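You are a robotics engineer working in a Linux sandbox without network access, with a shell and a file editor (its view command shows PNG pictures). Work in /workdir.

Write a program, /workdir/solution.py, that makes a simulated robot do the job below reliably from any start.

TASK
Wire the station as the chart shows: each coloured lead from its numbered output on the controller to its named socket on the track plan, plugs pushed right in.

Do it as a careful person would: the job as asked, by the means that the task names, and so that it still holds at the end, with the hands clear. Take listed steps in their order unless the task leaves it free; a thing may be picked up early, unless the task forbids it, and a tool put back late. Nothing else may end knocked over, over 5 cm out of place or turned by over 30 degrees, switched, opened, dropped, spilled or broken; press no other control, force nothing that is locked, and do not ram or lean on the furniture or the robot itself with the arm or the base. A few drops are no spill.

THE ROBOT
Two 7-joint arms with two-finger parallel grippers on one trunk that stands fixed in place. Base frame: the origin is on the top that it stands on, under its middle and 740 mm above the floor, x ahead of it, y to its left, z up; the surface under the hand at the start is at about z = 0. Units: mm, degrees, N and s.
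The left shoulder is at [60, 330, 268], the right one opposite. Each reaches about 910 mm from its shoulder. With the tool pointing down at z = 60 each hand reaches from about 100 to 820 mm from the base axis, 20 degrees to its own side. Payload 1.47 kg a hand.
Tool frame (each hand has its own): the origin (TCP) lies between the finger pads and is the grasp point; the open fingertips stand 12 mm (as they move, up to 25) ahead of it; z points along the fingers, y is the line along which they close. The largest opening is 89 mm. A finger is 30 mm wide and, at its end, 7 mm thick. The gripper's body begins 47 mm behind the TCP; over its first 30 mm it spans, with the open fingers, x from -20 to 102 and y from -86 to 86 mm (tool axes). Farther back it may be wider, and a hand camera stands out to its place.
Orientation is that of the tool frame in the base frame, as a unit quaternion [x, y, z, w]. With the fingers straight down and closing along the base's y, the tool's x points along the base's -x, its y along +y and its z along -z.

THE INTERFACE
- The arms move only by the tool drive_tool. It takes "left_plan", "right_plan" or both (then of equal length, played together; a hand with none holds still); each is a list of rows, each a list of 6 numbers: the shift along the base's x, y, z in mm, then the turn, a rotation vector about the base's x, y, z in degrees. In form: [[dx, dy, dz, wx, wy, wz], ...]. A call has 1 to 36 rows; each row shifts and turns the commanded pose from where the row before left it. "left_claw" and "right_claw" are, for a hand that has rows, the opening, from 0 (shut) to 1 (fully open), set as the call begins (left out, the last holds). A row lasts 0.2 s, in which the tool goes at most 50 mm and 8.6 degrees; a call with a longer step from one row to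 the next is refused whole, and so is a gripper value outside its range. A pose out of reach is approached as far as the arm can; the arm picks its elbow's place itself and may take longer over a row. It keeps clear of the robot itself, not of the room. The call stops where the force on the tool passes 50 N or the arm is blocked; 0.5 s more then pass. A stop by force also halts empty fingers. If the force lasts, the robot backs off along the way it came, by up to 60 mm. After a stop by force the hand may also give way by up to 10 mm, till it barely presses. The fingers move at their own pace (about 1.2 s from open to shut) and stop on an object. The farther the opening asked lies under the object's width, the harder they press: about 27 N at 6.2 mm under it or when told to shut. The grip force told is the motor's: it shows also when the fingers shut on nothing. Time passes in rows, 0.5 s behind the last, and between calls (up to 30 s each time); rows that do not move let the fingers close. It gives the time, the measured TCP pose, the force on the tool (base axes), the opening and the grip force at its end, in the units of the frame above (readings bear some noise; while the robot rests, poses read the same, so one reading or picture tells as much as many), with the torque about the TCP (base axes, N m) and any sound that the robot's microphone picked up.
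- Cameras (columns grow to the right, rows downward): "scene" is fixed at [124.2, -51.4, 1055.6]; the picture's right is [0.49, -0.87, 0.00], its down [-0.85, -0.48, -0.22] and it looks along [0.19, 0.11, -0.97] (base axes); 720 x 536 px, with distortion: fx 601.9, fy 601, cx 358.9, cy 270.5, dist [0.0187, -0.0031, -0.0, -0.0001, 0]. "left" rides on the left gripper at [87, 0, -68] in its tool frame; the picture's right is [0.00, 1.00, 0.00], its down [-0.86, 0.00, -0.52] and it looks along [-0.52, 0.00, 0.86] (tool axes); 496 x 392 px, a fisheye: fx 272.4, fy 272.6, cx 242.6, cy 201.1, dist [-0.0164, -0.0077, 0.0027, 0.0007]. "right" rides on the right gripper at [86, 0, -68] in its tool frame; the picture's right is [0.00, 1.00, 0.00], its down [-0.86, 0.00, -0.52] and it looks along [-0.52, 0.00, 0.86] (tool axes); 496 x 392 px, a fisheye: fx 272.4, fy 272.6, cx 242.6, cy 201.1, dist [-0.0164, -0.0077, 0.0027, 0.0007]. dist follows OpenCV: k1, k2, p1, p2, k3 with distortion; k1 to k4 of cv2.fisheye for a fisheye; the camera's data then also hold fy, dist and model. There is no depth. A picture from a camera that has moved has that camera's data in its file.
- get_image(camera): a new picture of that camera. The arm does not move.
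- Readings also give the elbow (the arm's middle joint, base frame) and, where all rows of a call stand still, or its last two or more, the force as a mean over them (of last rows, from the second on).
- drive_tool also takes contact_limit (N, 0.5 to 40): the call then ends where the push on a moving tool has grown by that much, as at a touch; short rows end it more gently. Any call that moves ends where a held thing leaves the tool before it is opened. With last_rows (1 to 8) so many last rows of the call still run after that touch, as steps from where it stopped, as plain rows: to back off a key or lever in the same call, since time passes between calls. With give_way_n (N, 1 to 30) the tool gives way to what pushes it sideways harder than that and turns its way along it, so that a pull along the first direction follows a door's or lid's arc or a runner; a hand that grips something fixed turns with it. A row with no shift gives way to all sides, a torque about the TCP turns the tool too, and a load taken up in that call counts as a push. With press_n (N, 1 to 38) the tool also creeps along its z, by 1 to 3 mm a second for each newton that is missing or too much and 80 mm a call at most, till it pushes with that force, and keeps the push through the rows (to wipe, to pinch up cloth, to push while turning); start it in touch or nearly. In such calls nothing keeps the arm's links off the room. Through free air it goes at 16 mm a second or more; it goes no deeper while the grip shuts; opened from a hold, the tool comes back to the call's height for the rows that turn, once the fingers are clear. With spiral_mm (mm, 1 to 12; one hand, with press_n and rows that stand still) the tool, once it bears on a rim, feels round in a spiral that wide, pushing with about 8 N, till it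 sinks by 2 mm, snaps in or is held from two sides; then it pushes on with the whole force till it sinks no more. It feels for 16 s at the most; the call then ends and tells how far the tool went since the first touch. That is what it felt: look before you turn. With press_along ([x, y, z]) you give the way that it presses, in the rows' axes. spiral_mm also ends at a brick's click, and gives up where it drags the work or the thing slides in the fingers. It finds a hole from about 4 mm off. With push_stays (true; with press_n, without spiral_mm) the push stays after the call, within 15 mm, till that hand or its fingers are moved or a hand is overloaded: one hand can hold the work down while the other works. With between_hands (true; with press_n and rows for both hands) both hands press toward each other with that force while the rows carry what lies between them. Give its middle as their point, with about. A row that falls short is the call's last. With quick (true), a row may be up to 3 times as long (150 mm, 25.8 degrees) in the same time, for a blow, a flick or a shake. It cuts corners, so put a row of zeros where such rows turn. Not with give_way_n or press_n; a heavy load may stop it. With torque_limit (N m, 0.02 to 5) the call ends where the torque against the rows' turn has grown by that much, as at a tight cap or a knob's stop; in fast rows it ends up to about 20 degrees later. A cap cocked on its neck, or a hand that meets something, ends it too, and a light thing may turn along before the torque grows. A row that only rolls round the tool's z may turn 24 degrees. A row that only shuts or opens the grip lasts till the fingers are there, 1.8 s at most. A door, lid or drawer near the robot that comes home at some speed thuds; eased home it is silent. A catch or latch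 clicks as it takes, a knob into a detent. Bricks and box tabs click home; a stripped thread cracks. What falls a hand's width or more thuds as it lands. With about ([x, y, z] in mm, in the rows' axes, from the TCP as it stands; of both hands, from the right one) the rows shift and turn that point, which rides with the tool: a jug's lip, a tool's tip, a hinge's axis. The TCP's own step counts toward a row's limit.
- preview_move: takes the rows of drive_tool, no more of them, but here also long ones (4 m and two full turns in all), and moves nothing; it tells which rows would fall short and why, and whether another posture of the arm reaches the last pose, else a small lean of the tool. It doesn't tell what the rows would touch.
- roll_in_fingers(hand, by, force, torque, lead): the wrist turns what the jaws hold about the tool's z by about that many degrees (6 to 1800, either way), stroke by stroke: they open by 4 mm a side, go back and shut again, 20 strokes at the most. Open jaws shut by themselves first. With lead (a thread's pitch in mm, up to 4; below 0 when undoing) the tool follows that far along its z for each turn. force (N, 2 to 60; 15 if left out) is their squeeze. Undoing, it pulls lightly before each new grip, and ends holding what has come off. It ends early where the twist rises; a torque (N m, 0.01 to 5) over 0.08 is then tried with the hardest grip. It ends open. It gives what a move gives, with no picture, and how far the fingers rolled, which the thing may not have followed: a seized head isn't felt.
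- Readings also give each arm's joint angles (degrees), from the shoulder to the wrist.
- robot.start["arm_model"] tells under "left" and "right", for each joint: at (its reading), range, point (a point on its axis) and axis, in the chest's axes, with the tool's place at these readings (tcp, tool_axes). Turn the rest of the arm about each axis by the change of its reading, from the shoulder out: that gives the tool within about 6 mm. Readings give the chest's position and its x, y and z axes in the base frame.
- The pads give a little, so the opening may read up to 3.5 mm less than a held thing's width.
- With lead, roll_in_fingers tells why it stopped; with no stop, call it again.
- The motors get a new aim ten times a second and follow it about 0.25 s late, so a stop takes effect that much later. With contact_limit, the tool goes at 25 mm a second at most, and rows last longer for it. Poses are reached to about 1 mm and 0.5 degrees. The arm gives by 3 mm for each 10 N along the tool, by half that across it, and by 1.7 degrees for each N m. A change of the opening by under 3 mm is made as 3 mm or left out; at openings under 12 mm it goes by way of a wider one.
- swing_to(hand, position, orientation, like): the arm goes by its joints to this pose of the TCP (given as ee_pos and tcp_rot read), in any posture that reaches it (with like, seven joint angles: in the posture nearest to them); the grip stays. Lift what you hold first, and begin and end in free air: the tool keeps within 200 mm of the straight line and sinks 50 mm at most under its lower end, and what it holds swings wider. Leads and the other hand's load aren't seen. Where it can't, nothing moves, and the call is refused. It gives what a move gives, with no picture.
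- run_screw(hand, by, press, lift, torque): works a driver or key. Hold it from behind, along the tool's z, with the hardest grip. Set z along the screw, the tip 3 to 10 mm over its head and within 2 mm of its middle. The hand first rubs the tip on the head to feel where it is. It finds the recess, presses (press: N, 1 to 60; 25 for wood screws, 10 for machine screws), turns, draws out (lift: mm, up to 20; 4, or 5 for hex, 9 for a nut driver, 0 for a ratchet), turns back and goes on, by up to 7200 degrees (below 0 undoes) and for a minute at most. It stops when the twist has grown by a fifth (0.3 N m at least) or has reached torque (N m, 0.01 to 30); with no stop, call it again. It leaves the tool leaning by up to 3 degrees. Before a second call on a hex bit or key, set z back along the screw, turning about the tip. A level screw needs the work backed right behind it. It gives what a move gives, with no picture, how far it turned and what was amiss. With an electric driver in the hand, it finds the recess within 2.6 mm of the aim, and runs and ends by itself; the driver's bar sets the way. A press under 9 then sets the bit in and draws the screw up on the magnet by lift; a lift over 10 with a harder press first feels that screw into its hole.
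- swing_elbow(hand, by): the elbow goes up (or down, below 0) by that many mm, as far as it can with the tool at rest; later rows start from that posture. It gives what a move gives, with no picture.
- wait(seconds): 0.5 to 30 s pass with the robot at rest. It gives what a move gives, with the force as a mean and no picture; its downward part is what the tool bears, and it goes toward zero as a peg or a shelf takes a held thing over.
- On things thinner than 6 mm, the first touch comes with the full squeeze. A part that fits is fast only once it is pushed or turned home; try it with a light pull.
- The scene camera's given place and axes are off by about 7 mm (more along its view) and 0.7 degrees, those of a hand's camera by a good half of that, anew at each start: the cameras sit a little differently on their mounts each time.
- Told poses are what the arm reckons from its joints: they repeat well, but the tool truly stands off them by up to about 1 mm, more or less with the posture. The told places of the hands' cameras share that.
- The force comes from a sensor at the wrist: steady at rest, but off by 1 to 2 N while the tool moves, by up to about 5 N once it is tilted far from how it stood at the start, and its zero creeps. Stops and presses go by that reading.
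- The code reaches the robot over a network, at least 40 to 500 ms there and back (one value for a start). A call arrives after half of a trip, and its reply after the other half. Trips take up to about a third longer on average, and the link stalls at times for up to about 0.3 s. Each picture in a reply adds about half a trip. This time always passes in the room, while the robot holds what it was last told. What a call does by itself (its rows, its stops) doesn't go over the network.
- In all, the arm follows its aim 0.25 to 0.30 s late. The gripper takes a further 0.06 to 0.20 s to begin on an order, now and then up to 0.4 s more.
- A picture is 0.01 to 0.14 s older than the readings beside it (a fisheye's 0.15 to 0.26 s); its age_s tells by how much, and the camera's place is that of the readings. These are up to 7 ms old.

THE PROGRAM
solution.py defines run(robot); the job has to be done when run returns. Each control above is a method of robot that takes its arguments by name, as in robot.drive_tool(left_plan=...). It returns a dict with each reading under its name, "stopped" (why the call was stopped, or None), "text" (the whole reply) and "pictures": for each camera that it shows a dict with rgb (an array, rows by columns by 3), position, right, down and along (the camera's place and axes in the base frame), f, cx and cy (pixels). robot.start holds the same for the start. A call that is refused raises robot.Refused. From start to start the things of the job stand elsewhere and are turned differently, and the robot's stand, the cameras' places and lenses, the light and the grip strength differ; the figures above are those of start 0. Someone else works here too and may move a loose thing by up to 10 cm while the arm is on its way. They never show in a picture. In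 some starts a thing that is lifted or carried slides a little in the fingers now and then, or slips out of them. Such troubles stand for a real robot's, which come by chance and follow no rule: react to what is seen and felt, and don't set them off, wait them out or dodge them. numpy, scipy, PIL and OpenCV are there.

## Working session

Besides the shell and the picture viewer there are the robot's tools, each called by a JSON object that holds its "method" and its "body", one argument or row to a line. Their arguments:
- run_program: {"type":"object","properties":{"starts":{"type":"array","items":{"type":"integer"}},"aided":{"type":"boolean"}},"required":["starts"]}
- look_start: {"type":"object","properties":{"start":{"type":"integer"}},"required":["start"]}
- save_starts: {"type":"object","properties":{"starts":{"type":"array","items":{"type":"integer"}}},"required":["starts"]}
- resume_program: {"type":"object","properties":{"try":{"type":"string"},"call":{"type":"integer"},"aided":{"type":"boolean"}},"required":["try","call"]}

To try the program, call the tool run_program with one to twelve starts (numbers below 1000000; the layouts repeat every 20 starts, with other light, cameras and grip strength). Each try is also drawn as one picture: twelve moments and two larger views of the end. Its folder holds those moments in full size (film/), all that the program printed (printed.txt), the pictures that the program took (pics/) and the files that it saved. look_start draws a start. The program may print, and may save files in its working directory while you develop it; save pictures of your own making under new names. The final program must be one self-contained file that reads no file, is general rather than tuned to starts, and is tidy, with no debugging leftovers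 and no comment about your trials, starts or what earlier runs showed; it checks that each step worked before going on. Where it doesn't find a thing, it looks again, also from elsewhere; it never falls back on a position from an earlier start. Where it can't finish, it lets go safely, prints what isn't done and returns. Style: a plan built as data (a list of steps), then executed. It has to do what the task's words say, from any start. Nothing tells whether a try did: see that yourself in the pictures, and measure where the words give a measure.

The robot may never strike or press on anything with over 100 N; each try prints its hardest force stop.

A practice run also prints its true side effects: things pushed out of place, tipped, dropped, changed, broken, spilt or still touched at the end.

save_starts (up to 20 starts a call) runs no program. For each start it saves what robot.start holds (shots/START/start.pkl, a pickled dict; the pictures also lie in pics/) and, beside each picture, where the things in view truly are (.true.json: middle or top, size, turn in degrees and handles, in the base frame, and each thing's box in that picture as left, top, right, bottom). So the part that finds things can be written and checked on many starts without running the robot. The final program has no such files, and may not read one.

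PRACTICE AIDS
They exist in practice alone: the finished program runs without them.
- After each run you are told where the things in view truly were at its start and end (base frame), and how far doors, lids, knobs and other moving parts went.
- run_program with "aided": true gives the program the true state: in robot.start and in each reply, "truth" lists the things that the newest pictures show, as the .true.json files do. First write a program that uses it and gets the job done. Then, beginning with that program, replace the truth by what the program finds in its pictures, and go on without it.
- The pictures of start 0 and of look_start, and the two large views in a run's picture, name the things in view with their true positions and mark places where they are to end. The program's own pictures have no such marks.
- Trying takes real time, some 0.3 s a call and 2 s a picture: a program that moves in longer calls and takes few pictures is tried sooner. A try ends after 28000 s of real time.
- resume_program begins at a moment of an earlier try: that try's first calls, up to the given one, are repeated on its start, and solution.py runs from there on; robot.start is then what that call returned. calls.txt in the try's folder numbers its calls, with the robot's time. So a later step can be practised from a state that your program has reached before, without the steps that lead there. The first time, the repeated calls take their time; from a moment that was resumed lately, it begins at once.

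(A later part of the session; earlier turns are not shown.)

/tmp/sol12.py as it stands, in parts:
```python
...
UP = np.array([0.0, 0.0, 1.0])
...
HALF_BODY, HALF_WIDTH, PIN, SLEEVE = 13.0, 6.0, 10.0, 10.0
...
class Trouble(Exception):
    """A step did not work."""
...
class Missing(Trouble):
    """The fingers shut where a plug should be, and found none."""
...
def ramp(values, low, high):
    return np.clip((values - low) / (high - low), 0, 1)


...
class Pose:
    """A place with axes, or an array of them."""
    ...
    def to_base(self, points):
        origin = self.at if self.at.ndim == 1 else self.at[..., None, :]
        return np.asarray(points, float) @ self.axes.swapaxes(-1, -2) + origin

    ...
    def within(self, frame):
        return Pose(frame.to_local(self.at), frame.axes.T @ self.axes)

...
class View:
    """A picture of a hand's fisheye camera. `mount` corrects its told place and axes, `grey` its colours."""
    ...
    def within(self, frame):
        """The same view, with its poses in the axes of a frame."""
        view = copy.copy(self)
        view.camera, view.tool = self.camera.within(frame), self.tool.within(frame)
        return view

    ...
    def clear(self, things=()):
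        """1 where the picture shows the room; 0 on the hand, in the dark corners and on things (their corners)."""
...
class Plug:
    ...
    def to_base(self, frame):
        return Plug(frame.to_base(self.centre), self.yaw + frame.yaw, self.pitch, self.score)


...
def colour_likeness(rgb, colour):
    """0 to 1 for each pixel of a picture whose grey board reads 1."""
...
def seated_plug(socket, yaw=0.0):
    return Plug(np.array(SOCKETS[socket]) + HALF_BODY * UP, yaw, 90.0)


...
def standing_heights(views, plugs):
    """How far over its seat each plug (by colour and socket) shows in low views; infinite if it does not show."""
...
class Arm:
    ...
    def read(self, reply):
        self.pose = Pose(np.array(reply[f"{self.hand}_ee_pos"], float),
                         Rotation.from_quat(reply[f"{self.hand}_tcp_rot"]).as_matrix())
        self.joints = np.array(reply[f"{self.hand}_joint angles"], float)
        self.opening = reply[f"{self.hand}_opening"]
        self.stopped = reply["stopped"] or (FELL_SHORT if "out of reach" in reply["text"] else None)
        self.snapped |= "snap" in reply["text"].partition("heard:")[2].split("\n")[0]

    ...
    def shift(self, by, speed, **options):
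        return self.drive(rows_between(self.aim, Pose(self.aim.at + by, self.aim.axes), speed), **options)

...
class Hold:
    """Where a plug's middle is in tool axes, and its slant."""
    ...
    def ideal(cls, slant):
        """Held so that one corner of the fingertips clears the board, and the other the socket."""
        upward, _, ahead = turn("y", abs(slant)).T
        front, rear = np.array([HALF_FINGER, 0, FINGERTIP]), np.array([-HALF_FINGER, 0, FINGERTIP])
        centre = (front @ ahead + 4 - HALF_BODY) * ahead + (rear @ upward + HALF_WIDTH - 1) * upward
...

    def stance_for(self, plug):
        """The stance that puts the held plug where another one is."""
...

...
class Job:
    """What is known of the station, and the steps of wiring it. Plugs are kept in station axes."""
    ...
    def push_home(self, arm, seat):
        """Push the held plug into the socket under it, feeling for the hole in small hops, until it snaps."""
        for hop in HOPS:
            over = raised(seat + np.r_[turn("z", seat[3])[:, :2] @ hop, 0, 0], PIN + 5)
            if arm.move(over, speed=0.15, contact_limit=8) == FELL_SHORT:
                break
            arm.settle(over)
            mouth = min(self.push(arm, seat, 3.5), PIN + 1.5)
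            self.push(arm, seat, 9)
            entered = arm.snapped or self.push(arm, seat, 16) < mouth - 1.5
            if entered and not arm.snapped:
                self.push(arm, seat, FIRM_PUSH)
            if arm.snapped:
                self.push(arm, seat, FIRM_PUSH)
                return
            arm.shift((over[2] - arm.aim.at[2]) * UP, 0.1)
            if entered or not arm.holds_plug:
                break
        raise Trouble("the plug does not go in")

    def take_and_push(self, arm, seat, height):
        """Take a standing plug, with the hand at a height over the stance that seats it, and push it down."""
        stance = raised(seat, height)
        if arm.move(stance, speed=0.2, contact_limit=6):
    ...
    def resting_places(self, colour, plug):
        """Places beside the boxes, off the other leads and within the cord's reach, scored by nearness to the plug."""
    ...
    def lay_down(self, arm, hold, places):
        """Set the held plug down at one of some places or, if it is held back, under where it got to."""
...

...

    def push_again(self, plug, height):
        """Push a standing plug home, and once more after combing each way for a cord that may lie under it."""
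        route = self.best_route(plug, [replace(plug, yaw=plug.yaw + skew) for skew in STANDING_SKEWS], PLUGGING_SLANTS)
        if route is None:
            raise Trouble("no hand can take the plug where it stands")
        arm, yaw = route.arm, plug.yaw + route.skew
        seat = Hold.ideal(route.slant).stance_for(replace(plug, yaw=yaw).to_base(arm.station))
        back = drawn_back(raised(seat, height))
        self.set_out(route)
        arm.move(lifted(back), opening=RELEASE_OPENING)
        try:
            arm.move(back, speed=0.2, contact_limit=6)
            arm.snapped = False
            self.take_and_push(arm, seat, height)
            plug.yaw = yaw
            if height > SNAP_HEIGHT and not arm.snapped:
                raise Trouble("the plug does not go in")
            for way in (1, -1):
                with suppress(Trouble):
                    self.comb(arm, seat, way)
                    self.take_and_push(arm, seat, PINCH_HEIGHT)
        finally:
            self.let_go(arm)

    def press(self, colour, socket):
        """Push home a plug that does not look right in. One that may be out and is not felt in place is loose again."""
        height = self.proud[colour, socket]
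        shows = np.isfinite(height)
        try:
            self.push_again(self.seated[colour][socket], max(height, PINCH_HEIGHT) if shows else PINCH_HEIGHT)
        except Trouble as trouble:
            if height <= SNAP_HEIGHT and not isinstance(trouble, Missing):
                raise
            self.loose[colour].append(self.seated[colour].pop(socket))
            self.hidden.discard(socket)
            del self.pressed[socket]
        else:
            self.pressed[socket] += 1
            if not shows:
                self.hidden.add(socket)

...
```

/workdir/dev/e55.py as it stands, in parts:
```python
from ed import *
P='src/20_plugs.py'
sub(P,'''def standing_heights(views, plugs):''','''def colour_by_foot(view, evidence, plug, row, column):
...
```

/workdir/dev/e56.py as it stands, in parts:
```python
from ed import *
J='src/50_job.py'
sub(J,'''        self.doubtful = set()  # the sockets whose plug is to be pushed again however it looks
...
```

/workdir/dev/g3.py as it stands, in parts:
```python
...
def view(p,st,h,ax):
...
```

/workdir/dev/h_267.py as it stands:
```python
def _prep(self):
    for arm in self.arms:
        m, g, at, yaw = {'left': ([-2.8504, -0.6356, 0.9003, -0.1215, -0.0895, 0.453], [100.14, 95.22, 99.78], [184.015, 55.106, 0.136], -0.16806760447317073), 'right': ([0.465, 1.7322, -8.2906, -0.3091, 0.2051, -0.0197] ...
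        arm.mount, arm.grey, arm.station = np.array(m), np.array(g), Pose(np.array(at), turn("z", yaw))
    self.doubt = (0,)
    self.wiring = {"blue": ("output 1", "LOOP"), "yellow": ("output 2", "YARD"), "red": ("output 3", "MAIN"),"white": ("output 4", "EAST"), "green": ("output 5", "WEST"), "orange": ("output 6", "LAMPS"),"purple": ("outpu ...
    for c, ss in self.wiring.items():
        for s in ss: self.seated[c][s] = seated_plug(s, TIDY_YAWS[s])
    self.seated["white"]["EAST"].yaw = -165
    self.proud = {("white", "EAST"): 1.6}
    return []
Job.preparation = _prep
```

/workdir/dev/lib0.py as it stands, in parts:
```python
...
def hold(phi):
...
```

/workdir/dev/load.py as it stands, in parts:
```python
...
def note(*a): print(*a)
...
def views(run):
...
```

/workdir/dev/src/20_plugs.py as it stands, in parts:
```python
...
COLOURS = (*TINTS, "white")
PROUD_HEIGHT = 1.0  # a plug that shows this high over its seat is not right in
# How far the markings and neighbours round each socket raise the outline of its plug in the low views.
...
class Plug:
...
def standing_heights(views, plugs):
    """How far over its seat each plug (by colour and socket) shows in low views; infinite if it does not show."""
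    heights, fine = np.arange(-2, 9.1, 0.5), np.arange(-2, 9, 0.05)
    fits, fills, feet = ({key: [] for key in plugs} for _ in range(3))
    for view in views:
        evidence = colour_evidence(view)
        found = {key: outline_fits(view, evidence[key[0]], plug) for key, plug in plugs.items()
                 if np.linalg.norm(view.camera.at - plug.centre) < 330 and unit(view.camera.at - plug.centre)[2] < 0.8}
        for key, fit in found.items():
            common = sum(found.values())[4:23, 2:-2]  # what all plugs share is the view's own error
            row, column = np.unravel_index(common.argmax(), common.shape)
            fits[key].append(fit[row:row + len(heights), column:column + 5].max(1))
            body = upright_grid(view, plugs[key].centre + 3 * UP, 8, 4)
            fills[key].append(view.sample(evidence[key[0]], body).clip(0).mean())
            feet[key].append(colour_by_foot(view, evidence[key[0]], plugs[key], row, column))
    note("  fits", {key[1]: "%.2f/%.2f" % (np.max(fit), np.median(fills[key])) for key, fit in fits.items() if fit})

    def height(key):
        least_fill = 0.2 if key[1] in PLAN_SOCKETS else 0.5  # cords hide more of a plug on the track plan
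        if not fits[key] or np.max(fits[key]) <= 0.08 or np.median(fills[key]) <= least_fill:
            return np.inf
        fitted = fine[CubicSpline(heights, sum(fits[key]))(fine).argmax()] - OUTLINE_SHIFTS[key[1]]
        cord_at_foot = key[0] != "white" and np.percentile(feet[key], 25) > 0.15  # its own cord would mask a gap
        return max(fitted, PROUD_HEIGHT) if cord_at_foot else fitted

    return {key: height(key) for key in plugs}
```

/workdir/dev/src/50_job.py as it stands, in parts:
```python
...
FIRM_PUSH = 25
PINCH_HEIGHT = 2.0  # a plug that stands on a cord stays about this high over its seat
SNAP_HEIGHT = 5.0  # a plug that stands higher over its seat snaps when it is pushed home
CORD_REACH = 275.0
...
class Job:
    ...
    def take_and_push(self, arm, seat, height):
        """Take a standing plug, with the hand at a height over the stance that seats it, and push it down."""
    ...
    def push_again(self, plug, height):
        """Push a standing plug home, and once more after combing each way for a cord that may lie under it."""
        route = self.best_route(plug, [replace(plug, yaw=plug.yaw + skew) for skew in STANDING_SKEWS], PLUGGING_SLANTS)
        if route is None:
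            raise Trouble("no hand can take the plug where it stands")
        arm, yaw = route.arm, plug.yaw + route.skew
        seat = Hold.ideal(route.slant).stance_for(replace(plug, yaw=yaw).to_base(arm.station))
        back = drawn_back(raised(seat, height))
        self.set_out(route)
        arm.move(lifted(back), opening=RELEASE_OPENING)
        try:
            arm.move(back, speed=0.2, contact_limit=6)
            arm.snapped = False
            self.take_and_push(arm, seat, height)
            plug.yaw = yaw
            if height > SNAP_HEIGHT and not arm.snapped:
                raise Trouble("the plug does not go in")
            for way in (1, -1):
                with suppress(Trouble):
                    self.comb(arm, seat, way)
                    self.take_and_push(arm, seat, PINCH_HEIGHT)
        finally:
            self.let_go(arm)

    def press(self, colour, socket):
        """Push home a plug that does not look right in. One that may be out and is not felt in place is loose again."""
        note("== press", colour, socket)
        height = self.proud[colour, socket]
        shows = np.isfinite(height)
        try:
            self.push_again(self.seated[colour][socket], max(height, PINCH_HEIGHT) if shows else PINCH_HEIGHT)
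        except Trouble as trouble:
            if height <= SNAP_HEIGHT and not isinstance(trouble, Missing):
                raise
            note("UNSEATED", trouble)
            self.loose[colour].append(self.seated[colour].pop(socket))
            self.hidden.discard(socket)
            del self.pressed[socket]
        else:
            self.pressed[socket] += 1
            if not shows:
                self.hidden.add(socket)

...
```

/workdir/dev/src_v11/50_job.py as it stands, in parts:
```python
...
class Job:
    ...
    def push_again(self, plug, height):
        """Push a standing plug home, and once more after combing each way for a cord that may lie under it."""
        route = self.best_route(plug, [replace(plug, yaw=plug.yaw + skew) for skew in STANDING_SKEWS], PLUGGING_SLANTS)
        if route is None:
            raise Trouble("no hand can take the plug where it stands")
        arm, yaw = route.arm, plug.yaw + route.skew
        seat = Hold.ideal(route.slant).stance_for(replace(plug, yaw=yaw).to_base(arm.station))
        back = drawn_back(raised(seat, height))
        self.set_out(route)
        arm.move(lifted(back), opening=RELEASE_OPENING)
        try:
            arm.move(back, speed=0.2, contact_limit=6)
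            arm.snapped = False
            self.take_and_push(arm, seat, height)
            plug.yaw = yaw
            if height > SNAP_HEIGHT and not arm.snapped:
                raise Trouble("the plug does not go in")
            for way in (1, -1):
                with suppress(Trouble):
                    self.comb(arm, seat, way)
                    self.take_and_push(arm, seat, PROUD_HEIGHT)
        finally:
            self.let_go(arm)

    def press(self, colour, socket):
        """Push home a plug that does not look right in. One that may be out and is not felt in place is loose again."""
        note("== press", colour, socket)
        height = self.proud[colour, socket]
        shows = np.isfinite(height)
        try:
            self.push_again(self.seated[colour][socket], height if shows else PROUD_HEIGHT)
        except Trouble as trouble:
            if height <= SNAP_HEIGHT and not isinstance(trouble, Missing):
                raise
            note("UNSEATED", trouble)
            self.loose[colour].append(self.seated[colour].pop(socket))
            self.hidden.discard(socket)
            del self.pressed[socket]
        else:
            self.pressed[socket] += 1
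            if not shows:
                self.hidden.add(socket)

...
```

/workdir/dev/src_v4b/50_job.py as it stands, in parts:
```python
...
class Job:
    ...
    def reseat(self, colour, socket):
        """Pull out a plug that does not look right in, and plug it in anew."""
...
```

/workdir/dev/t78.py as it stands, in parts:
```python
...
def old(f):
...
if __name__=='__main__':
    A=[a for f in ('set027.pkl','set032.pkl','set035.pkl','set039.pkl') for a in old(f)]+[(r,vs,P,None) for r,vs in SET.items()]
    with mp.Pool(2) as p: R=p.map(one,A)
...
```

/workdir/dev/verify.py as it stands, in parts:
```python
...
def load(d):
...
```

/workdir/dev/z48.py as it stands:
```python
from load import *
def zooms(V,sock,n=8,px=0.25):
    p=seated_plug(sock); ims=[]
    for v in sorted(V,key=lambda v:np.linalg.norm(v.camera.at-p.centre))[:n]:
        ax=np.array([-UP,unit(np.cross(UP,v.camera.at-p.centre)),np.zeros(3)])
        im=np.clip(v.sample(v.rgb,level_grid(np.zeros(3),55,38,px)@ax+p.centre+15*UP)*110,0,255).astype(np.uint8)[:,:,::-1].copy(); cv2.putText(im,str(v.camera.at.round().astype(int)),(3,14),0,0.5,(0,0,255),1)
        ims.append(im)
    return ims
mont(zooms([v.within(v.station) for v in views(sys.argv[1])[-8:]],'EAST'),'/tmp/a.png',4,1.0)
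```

```bash
cd /workdir/dev; python3 - <<'EOF'
p='src/50_job.py'; s=open(p).read()
s=s.replace('''    def push_again(self, plug, height):
        """Push a standing plug home, and once more after combing each way for a cord that may lie under it."""
''','''    def reseat(self, arm, hold, places):
        """Pull the held plug out, so that a cord wound round its pin springs off, and push it home again."""
        seat = arm.aim.stance
        arm.shift((PIN + 18) * UP, 0.1)
        arm.snapped = False
        note("  pulled out", arm.opening, arm.stopped)
        try:
            self.push_home(arm, seat)
        except Trouble:
            self.lay_down(arm, hold, places)
            raise Missing("the plug does not go in again") from None

    def push_again(self, colour, socket, height):
        """Push a standing plug home, and once more after combing each way for a cord that may lie under it."""
        plug = self.seated[colour][socket]
''')
s=s.replace('''        arm, yaw = route.arm, plug.yaw + route.skew
        seat = Hold.ideal(route.slant).stance_for(replace(plug, yaw=yaw).to_base(arm.station))
''','''        arm, hold, yaw = route.arm, Hold.ideal(route.slant), plug.yaw + route.skew
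        seat = hold.stance_for(replace(plug, yaw=yaw).to_base(arm.station))
''')
s=s.replace('''                raise Trouble("the plug does not go in")
            for way in (1, -1):
''','''                raise Trouble("the plug does not go in")
            if self.pressed[socket] == 1 and socket not in self.hidden:  # pushing and combing have not helped
                self.reseat(arm, hold, self.resting_places(colour, plug))
            for way in (1, -1):
''')
s=s.replace('''self.push_again(self.seated[colour][socket], max(''','''self.push_again(colour, socket, max(''')
open(p,'w').write(s)
s=open('h_267.py').read()
s=s.replace('''    self.seated["white"]["EAST"].yaw = -165
    self.proud = {("white", "EAST"): 1.6}
''','''    self.seated["white"]["EAST"].yaw = -75
    self.proud = {("white", "EAST"): 1.6, ("green", "WEST"): 1.2, ("purple", "SIGNAL"): 1.2, ("orange", "output 6"): 1.2, ("orange", "LAMPS"): 1.2}
    for c, s in self.proud: self.pressed[s] = 1
''')
s+='''
_insp = Job.inspect
def _once(self):
    _insp(self); print({k[1]: round(float(h), 2) for k, h in self.proud.items()}); self.proud = {}
Job.inspect = _once
'''
open('h_267b.py','w').write(s)
EOF
./build.sh h_267b.py; cat src/*.py | grep -v '^ *note(' > /tmp/sol12.py
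cat > t84.py <<'EOF'
from t78 import *
import load as LD
def evidence(hi,lo,w):
    def f(view):
        likenesses={c:S.colour_likeness(view.rgb,c) for c in S.COLOURS}; ev={}
        for colour,own in likenesses.items():
            others=cv2.dilate(np.max([likenesses[o] for o in S.COLOURS if o!=colour],0),np.ones((3,3)))
            if colour=='white':
                rgb=cv2.GaussianBlur(view.rgb,(0,0),0.7); sat=1-rgb[...,2]/(rgb.max(2)+.01)
                own=np.maximum(S.ramp(view.rgb.max(2),0.5,0.85)*(1-w*S.ramp(sat,lo,hi)),others*(1-w))
            ev[colour]=np.float32((own-(1-own)*(1-others))*view.clear())
        return ev
    return f
A=[a for f in ('set027.pkl','set032.pkl','set035.pkl','set039.pkl','set045.pkl') for a in old(f) if a[0].endswith('/0')][::2]
A=[(n,views(vs),{**P,**pl}) for n,vs,pl,_ in A]
P2={**P,('white','EAST'):S.seated_plug('EAST',-75)}
B=[('267',views(pickle.load(open('ex267.pkl','rb'))['046_start267']),P2)]
E=[]; f=open('/workdir/runs/048_start267/log.pkl','rb')
while True:
    try: e=pickle.load(f)
    except EOFError: break
    E.append(S.View(e['picture'],S.Pose(e['at'],e['axes']),e['opening'],e['mount'],e['grey']).within(S.Pose(*e['station'])))
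B+=[('267a',E[:8],P2),('267b',E[-8:],P2)]
def go(par):
    if par: S.colour_evidence=evidence(*par)
    else: S.colour_evidence=ORIG
    H=[S.standing_heights(V,pl) for n,V,pl in A+B]
    out=str(par)
    for k in (('white','EAST'),('white','output 4')):
        a=np.array([h[k] for h in H[:len(A)]]); m=np.median(a)
        out+=' | med %.2f sd %.2f max %s bad %s'%(m,1.48*np.median(abs(a-m)),np.sort(a-m)[-3:].round(2),np.array([h[k]-m for h in H[len(A):]]).round(2))
    return out
ORIG=S.colour_evidence
with mp.Pool(2) as p:
    for r in p.imap(go,[None,(0.22,0.12,0.5),(0.22,0.12,1.0),(0.19,0.155,0.5),(0.25,0.05,0.5),(0.25,0.05,1.0),(0.16,0.06,0.5),(0.16,0.06,0.3)]): print(r,flush=True)
EOF
SOL=/tmp/sol12.py OMP_NUM_THREADS=1 nohup python3 t84.py > t84.txt 2>&1 &
```

```text
1644 ../solution.py
```

{"method": "resume_program", "body": {
  "try": "046_start267",
  "call": 681
}}

```text
start 267: the program ran to its end; ended at 2067 s after 271 calls; force stops 0; side effects: none; picture: runs/049_start267/film.png
truly, at the start (base frame, mm): red lead middle [288.0, -150.0, 14.0]; red plug middle [178.0, -134.0, 18.0], turned 90.0 degrees; red plug middle [178.0, -166.0, 18.0], turned 90.0 degrees; blue lead middle [288.0, 327.0, 14.0]; blue plug middle [178.0, 343.0, 18.0], turned 90.0 degrees; blue plug middle [178.0, 311.0, 18.0], turned 90.0 degrees; yellow lead middle [289.0, -290.0, 14.0]; yellow plug middle [178.0, -274.0, 18.0], turned 90.0 degrees; yellow plug middle [178.0, -306.0, 18.0], turned 90.0 degrees; green lead middle [288.0, 260.0, 14.0]; green plug middle [178.0, 276.0, 18.0], turned 90.0 degrees; green plug middle [178.0, 243.0, 18.0], turned 90.0 degrees; white lead middle [288.0, 394.0, 14.0]; white plug middle [178.0, 410.0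, 18.0], turned 90.0 degrees; white plug middle [178.0, 377.0, 18.0], turned 90.0 degrees; purple lead middle [289.0, -220.0, 14.0]
truly, at the end (base frame, mm): red lead middle [246.0, 27.0, 61.0]; red plug middle [297.0, 55.0, 52.0], turned 95.0 degrees; red plug middle [184.0, 97.0, 61.0], turned 164.0 degrees; blue lead middle [288.0, 123.0, 69.0]; blue plug middle [337.0, 60.0, 51.0], turned 30.0 degrees; blue plug middle [184.0, 181.0, 61.0], turned 134.0 degrees; yellow lead middle [252.0, 17.0, 89.0]; yellow plug middle [365.0, -30.0, 51.0], turned 13.0 degrees; yellow plug middle [184.0, 139.0, 61.0], turned 104.0 degrees; green lead middle [266.0, 37.0, 73.0]; green plug middle [184.0, 13.0, 62.0], turned 47.0 degrees; green plug middle [298.0, 139.0, 52.0], turned 45.0 degrees; white lead middle [262.0, 10.0, 64.0]; white plug middle [296.0, -30.0, 54.0], turned -76.0 degrees; white plug middle [184.0, 55.0, 61.0], turned 74.0 degrees; purple lead middle [272.0, -24.0, 79.0]
Could not push the green plug right into WEST: the fingers met something over the plug
Could not push the green plug right into WEST: the fingers did not close squarely on the plug
{}
The station is wired.
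cpu 15 t 2066 calls 271
```

```bash
cd /workdir/dev; cat t84.txt; grep -v "swing at\|look #" ../runs/049_start267/trace.txt | awk '/^== press/{c++} c==1 || !/^   \./' | cut -c1-150 | head -120; python3 z48.py 049_start267
```

```text
None | med 0.03 sd 0.22 max [0.63 0.73  inf] bad [1.43 1.03 0.88] | med -0.05 sd 0.22 max [0.35 0.65 1.25] bad [-0.65 -0.65 -0.7 ]
(0.22, 0.12, 0.5) | med -0.10 sd 0.37 max [0.65 0.8   inf] bad [1.35 0.95 0.7 ] | med 0.00 sd 0.30 max [0.4  0.55 1.15] bad [-0.7  -0.5  -0.75]
/workdir/dev/t84.py:31: RuntimeWarning: invalid value encountered in subtract
  out+=' | med %.2f sd %.2f max %s bad %s'%(m,1.48*np.median(abs(a-m)),np.sort(a-m)[-3:].round(2),np.array([h[k]-m for h in H[len(A):]]).round(2))
(0.22, 0.12, 1.0) | med inf sd nan max [nan nan nan] bad [-inf -inf -inf] | med -0.05 sd 0.22 max [0.35 0.55 1.2 ] bad [-0.65 -0.35 -0.65]
(0.19, 0.155, 0.5) | med -0.25 sd 0.37 max [0.55 0.8   inf] bad [1.45 1.15 0.85] | med 0.00 sd 0.26 max [0.4  0.55 1.15] bad [-0.7  -0.75 -0.75]
(0.25, 0.05, 0.5) | med -0.05 sd 0.30 max [0.7  0.85  inf] bad [1.3  0.95 0.65] | med -0.02 sd 0.26 max [0.33 0.53 1.18] bad [-0.73 -0.43 -0.63]
/workdir/dev/t84.py:31: RuntimeWarning: invalid value encountered in subtract
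  out+=' | med %.2f sd %.2f max %s bad %s'%(m,1.48*np.median(abs(a-m)),np.sort(a-m)[-3:].round(2),np.array([h[k]-m for h in H[len(A):]]).round(2))
/workdir/dev/t84.py:31: RuntimeWarning: invalid value encountered in scalar subtract
  out+=' | med %.2f sd %.2f max %s bad %s'%(m,1.48*np.median(abs(a-m)),np.sort(a-m)[-3:].round(2),np.array([h[k]-m for h in H[len(A):]]).round(2))
(0.25, 0.05, 1.0) | med inf sd nan max [nan nan nan] bad [nan nan nan] | med inf sd nan max [nan nan nan] bad [-inf -inf -inf]
(0.16, 0.06, 0.5) | med inf sd nan max [nan nan nan] bad [-inf -inf -inf] | med inf sd nan max [nan nan nan] bad [-inf -inf -inf]
(0.16, 0.06, 0.3) | med 0.03 sd 0.30 max [0.73  inf  inf] bad [1.23 0.88 0.53] | med 0.00 sd 0.30 max [0.3  0.55 1.1 ] bad [-0.75 -0.65 -0.65]
== press white EAST
r 0.42 s20 k0 | l 0.51 s20 k0 | r 0.81 s25 k0 | l 0.85 s25 k0
   .3 t1506 r n=1  at 289.2 -0.9 155.3 err 0.6 -0.4 0.3/0.3 F 0.2 0.1 1.1 op 22.9 J [60, 3, 2, 125, -15, 68, -35] 
   .4 t1509 r n=5 {'contact_limit': 6} at 288.4 -0.2 110.3 err -0.2 0.3 0.1/0.3 F 0.2 0.2 1.3 op 22.9 J [60, 8, 2, 128, -16, 61, -33] 
   .5 t1512 r n=5 {'contact_limit': 6} at 292.2 -13.0 73.4 err 0.1 0.7 0.8/0.2 F -0.3 0.1 3.5 op 22.9 J [59, 10, 2, 131, -18, 54, -32] 
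   .6 t1513 r n=2  at 292.3 -13.8 72.7 err 0.4 0.6 0.8/0.4 F -0.5 0.2 2.9 op 22.9 J [58, 10, 2, 131, -18, 54, -32] 
   .7 t1515 r n=1  at 292.4 -13.7 71.7 err 0.5 0.7 -0.2/0.4 F 0.0 0.2 1.9 op 12.0 J [58, 10, 2, 131, -18, 54, -32] 
    taken at 1.1
   .8 t1517 r n=17 {'contact_limit': 25} at 292.3 -13.4 71.2 err 0.4 1.0 22.6/0.4 F 0.0 -0.2 5.2 op 12.0 J [58, 11, 2, 131, -18, 54, -31] stopped in r
    push 25 short 0.6 [-0.2  0.3] 
   .9 t1520 r n=7  at 292.2 -14.2 98.6 err -0.1 -0.8 -0.6/0.4 F 0.1 0.2 1.0 op 12.0 J [58, 7, 3, 130, -17, 58, -33] 
      text: right joints allow a turn about the tool's z of: [210.0, -140.0] heard: pop
  pulled out 12.0 None
   .10 t1521 r n=2 {'contact_limit': 8} at 291.8 -14.0 84.9 err -0.5 -0.6 -1.3/0.3 F 0.0 0.1 0.9 op 12.0 J [58, 9, 3, 131, -17, 56, -33] 
   .11 t1522 r n=2  at 292.8 -13.4 87.0 err 0.0 -0.6 -0.5/0.3 F 0.0 0.1 1.1 op 12.0 J [58, 9, 3, 130, -17, 57, -33] 
  hop (0, 0)
   .12 t1525 r n=28 {'contact_limit': 3.5} at 292.5 -13.6 77.3 err -0.3 -0.8 28.1/0.3 F 0.0 -0.3 2.0 op 12.0 J [58, 10, 3, 131, -18, 55, -32] stopped 
    push 3.5 short 6.1 [0.2 0.1] 
   .13 t1527 r n=21 {'contact_limit': 9} at 292.4 -13.2 75.1 err -0.1 0.4 25.9/0.4 F 0.4 0.3 0.4 op 12.0 J [58, 10, 3, 131, -18, 55, -32] stopped in r
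    push 9 short 3.9 [-0.2  0.1] 
   .14 t1529 r n=19 {'contact_limit': 16} at 292.6 -13.0 73.7 err 0.2 0.2 24.5/0.3 F -0.6 -1.1 3.9 op 12.0 J [58, 11, 3, 130, -18, 55, -32] stopped in
    push 16 short 2.5 [-0.3  0.4] 
   .15 t1532 r n=18 {'contact_limit': 25} at 292.6 -12.7 71.3 err 0.0 0.3 22.1/0.0 F -0.8 -1.6 5.2 op 12.0 J [58, 11, 3, 130, -18, 55, -32] stopped in
    push 25 short 0.1 [-0.6  0.5] SNAP
   .16 t1535 r n=17 {'contact_limit': 25} at 292.7 -12.5 71.1 err 0.1 0.2 21.9/0.2 F -1.0 -1.5 5.4 op 12.0 J [57, 11, 3, 130, -18, 55, -32] stopped in
    push 25 short -0.1 [-0.8  0.6] SNAP
   .17 t1537 r n=1  at 292.6 -12.5 71.4 err -0.1 0.0 0.3/0.1 F -0.9 0.3 2.2 op 22.9 J [57, 11, 3, 130, -18, 55, -32] 
   .18 t1538 r n=1 {'contact_limit': 6} at 291.9 -14.7 72.5 err -0.2 -1.0 -1.1/0.6 F 0.0 0.2 1.3 op 22.9 J [57, 10, 3, 132, -18, 54, -32] 
  comb 1
   .19 t1540 r n=19 {'contact_limit': 3} at 292.1 -13.8 70.8 err 0.0 -0.1 22.2/0.6 F -0.1 0.2 2.8 op 22.9 J [57, 10, 3, 132, -18, 54, -32] stopped in 
    push 3 short 0.2 [0.1 0. ] SNAP
   .20 t1541 r n=1  at 292.0 -14.5 71.7 err -0.1 -0.7 0.2/0.1 F 0.2 0.6 2.0 op 22.9 J [57, 10, 3, 132, -18, 54, -32] 
   .21 t1543 r n=8 {'contact_limit': 6} at 301.2 -50.3 71.1 err -0.1 -1.7 -0.4/0.2 F 0.1 0.6 1.1 op 22.9 J [55, 6, 2, 138, -19, 51, -35] 
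   .22 t1544 r n=2 {'contact_limit': 6} at 301.3 -49.5 77.5 err -0.0 -0.9 0.0/0.2 F 0.2 0.5 1.0 op 22.9 J [55, 5, 2, 137, -19, 52, -35] 
   .23 t1547 r n=4 {'contact_limit': 6} at 292.3 -14.8 72.9 err 0.2 -1.1 0.3/0.6 F 0.4 -0.2 1.4 op 22.9 J [56, 10, 4, 132, -18, 54, -32] 
   .24 t1548 r n=2  at 291.9 -14.0 72.7 err 0.1 -1.4 0.3/0.6 F 0.6 -0.1 1.4 op 22.9 J [56, 10, 4, 132, -18, 54, -32] 
   .25 t1550 r n=1  at 292.0 -14.0 72.7 err 0.2 -1.4 0.3/0.3 F 0.6 0.2 1.4 op 12.0 J [57, 10, 4, 131, -18, 54, -31] 
    taken at 2.1
   .26 t1552 r n=18 {'contact_limit': 25} at 292.4 -13.6 72.3 err 0.6 -1.0 23.7/0.4 F -0.1 -1.0 5.3 op 12.0 J [56, 11, 4, 131, -18, 55, -31] stopped i
    push 25 short 1.7 [0.  0.4] SNAP
   .27 t1554 r n=1  at 292.3 -13.7 72.4 err -0.1 -0.1 0.1/0.2 F -0.3 0.0 1.6 op 22.9 J [56, 11, 4, 131, -18, 55, -31] 
   .28 t1556 r n=6 {'contact_limit': 6} at 301.2 -48.5 72.8 err -0.1 -0.0 -0.8/0.5 F 0.0 0.5 1.2 op 22.9 J [54, 6, 3, 137, -19, 52, -35] 
  comb -1
   .29 t1558 r n=19 {'contact_limit': 3} at 301.0 -48.7 66.6 err -0.3 -0.2 18.0/0.5 F -0.2 0.1 2.0 op 22.9 J [54, 7, 3, 137, -19, 51, -34] stopped in 
    push 3 short -4.0 [36.1 -0.3] SNAP
   .30 t1559 r n=1  at 301.4 -48.4 67.7 err 0.4 0.3 0.4/0.0 F 0.0 0.3 1.3 op 22.9 J [54, 7, 3, 137, -19, 51, -34] 
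   .31 t1562 r n=8 {'contact_limit': 6} at 291.2 -13.3 67.2 err -0.6 0.6 -0.1/0.2 F 0.3 -0.3 1.2 op 22.9 J [56, 11, 5, 132, -18, 53, -32] 
   .32 t1563 r n=2 {'contact_limit': 6} at 291.5 -14.0 72.9 err -0.3 -0.1 -0.4/0.0 F 0.2 0.0 1.1 op 22.9 J [56, 10, 5, 131, -18, 54, -32] 
   .33 t1564 r n=1 {'contact_limit': 6} at 292.2 -13.4 72.5 err 0.1 0.3 -0.1/0.2 F 0.2 0.0 1.1 op 22.9 J [56, 11, 5, 131, -18, 55, -32] 
   .34 t1566 r n=1  at 292.3 -13.2 72.7 err 0.2 0.5 0.1/0.3 F -0.1 -0.1 1.2 op 12.0 J [56, 11, 5, 131, -18, 55, -32] 
    taken at 2.1
   .35 t1568 r n=18 {'contact_limit': 25} at 292.3 -12.8 72.2 err 0.2 0.9 23.6/0.8 F -0.8 -1.6 4.3 op 12.0 J [56, 11, 5, 130, -18, 55, -31] stopped in
    push 25 short 1.6 [-0.8  0.5] SNAP
   .36 t1570 r n=1  at 291.6 -13.5 71.3 err -0.7 -0.7 -0.9/0.8 F 0.1 0.0 1.3 op 22.9 J [56, 11, 5, 131, -18, 54, -31] 
   .37 t1572 r n=5 {'contact_limit': 6} at 288.3 0.7 109.2 err -0.4 -0.2 -0.4/0.9 F 0.1 -0.1 1.1 op 22.9 J [56, 8, 6, 127, -16, 61, -32] 
   .38 t1575 r n=5 {'contact_limit': 6} at 288.1 0.4 154.7 err -0.6 -0.5 -0.3/0.9 F 0.2 0.1 1.3 op 22.9 J [56, 3, 7, 124, -15, 68, -34] 
   .39 t1581 r n=14 {'contact_limit': 4} at 288.2 -0.6 249.4 err -0.5 -1.5 -0.6/0.8 F 0.3 -0.7 0.4 op 22.9 J [52, -14, 3, 129, 1, 65, -50] 
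   .40 t1583 r n=1  at 288.2 -0.5 249.2 err -0.5 -1.4 -0.8/0.8 F 0.3 -0.7 0.5 op 0.0 J [52, -14, 3, 129, 1, 65, -50] 
  let go at 249 opening 0 
== press green WEST
r 0.02 s20 k0 | r 0.02 s25 k0 | r 0.19 s30 k0 | l 1.60 s20 k0
  let go at 248 opening 0 
TROUBLE the fingers met something over the plug
== press green WEST
r 0.51 s25 k0 | r 0.68 s30 k0 | r 1.51 s20 k0 | l 1.60 s20 k0
  let go at 251 opening 0 
TROUBLE the fingers did not close squarely on the plug
== press green WEST
r 1.18 s30 k0 | l 1.60 s20 k0 | l 1.94 s25 k0 | r 2.01 s20 k0
    taken at 2.2
    push 25 short -0.4 [-2.2  0.6] 
      text: right joints allow a turn about the tool's z of: [250.0, -140.0] heard: pop
  pulled out 12.5 None
  hop (0, 0)
    push 3.5 short 11.9 [0.8 0.6] 
    push 9 short 8.8 [0.3 0.8] 
    push 16 short 2.5 [-1.3  0.4] SNAP
    push 25 short 1.1 [-0.8  0.9] SNAP
  comb 1
    push 3 short -0.3 [ 0.4 -0.2] SNAP
    taken at 1.2
    push 25 short 0.4 [-0.5  0.5] SNAP
    taken at 2.5
    push 25 short 1.3 [-0.5  0.8] SNAP
  let go at 249 opening 0 
== press purple SIGNAL
l 0.09 s20 k0 | l 0.09 s25 k0 | l 0.10 s30 k0 | l 0.10 s35 k0
    taken at 2.1
    push 25 short 1.9 [-1.  -0.3] 
      text: left joints allow a turn about the tool's z of: [130.0, -270.0] heard: pop
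  pulled out 12.0 None
  hop (0, 0)
    push 3.5 short 7.9 [0.1 0.1] 
    push 9 short 5.7 [-0.1  0.1] 
    push 16 short 0.9 [0.1 0.2] SNAP
    push 25 short -0.1 [-0.1  0.1] SNAP
  comb 1
    push 3 short -4.5 [ 0.  -0.2] SNAP
    taken at 2.1
    push 25 short 1.7 [-0.2 -0. ] SNAP
  comb -1
    push 3 short -4.5 [36.7 -0.1] SNAP
    taken at 2.0
    push 25 short 2.0 [-0.5 -0.3] SNAP
  let go at 249 opening 0 
== press orange output 6
l 0.44 s35 k-180 | l 0.46 s25 k0 | r 0.54 s35 k-180 | r 0.60 s25 k0
    taken at 1.9
    push 25 short 1.0 [-0.5  0.1] 
      text: left joints allow a turn about the tool's z of: [220.0, -130.0] heard: pop
  pulled out 12.0 None
  hop (0, 0)
    push 3.5 short 8.5 [ 0.6 -0.2] 
    push 9 short 5.2 [ 0.3 -0.2] 
    push 16 short 1.6 [ 0.2 -0.4] SNAP
    push 25 short 0.0 [-0.3  0.4] SNAP
  comb 1
    push 3 short 0.1 [-0.4  0.1] SNAP
    taken at 1.4
    push 25 short -0.9 [-2.3 -0.1] SNAP
```

View /tmp/a.png

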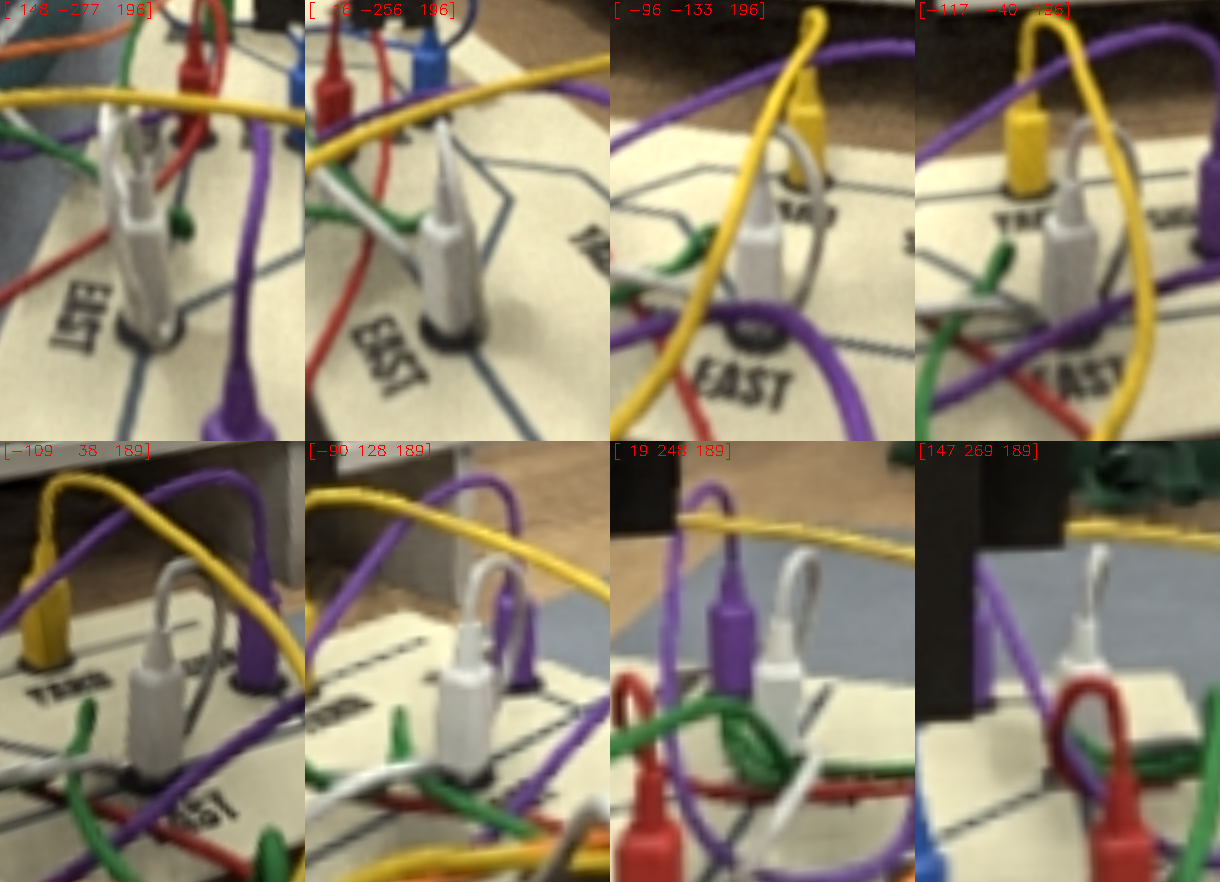

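```bash
cd /workdir/dev; cp src_v11/50_job.py src/50_job.py; python3 - <<'EOF'
p='src/50_job.py'; s=open(p).read()
s=s.replace('''self.take_and_push(arm, seat, PROUD_HEIGHT)''','''self.take_and_push(arm, seat, PINCH_HEIGHT)''')
s=s.replace('''height if shows else PROUD_HEIGHT)''','''max(height, PINCH_HEIGHT) if shows else PINCH_HEIGHT)''')
s=s.replace('''SNAP_HEIGHT = 5.0''','''PINCH_HEIGHT = 2.0  # a plug that stands on a cord stays about this high over its seat
SNAP_HEIGHT = 5.0''')
open(p,'w').write(s)
p='src/20_plugs.py'; s=open(p).read()
s=s.replace('PROUD_HEIGHT = 1.0','PROUD_HEIGHT = 1.2')
s=s.replace('''    return {key: height(key) for key in plugs}

''','''    return {key: height(key) for key in plugs}


''') if not s.endswith('\n\n\n') else s
open(p,'w').write(s)
EOF
python3 tidy.py; diff final_v11.py ../solution.py; awk 'length>120' ../solution.py | wc -l; grep -nE 'open\(|pickle|note|imwrite|truth' ../solution.py; python3 -m py_compile ../solution.py; sed -i 's/h>=0.85/h>=S.PROUD_HEIGHT/; s/+\[(r,vs,P,None) for r,vs in SET.items()\]/+[a for a in old("set045.pkl")]+[(r,vs,P,None) for f in ("ex046.pkl","ex217.pkl","ex267.pkl") for r,vs in pickle.load(open(f,"rb")).items()]/' t78.py; OMP_NUM_THREADS=1 python3 t78.py | cut -c1-200; cp -r src src_v12; cp ../solution.py final_v12.py; md5sum ../solution.py
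```

```text
15a16
> from scipy.interpolate import CubicSpline
296c297,300
< PROUD_HEIGHT = 2.0  # a plug that stands this high over its seat is not right in
---
> PROUD_HEIGHT = 1.2  # a plug that shows this high over its seat is not right in
> # How far the markings and neighbours round each socket raise the outline of its plug in the low views.
> OUTLINE_SHIFTS = {**dict(zip(OUTPUTS, (-0.7, 0.4, 0.1, 0.7, 0.0, 0.6, -0.8))),
>                   "LAMPS": 0.4, "WEST": -0.1, "LOOP": 0.6, "MAIN": -1.0, "YARD": -0.5, "EAST": 0.5, "SIGNAL": 0.6}
518c522
<     heights = np.arange(-2, 9.1, 0.5)
---
>     heights, fine = np.arange(-2, 9.1, 0.5), np.arange(-2, 9, 0.05)
536c540
<         fitted = heights[sum(fits[key]).argmax()]
---
>         fitted = fine[CubicSpline(heights, sum(fits[key]))(fine).argmax()] - OUTLINE_SHIFTS[key[1]]
541a546
> 
1052a1058
> PINCH_HEIGHT = 2.0  # a plug that stands on a cord stays about this high over its seat
1468c1474
<                     self.take_and_push(arm, seat, PROUD_HEIGHT)
---
>                     self.take_and_push(arm, seat, PINCH_HEIGHT)
1477c1483
<             self.push_again(self.seated[colour][socket], height if shows else PROUD_HEIGHT)
---
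>             self.push_again(self.seated[colour][socket], max(height, PINCH_HEIGHT) if shows else PINCH_HEIGHT)
0
92
027_start87/0 8 {'output 4': 1.2} {}
032_start123/0 8 {'WEST': inf, 'output 5': inf} {}
032_start123/1 8 {'output 5': inf} {}
035_start147/1 8 {'output 5': inf} {}
035_start147/4 8 {'WEST': 1.65, 'SIGNAL': 1.2, 'output 6': 1.65} {}
039_start177/0 8 {'WEST': 1.35} {}
040_start181 8 {'WEST': 1.6} None
040_start197 8 {'LAMPS': 1.6} None
040_start194 8 {'SIGNAL': 1.2} None
044_start217 8 {'output 5': 1.4} None
046_start267 8 {'EAST': 1.55} None
bcef83229622ac7db9bc7634b5d50109  ../solution.py
```

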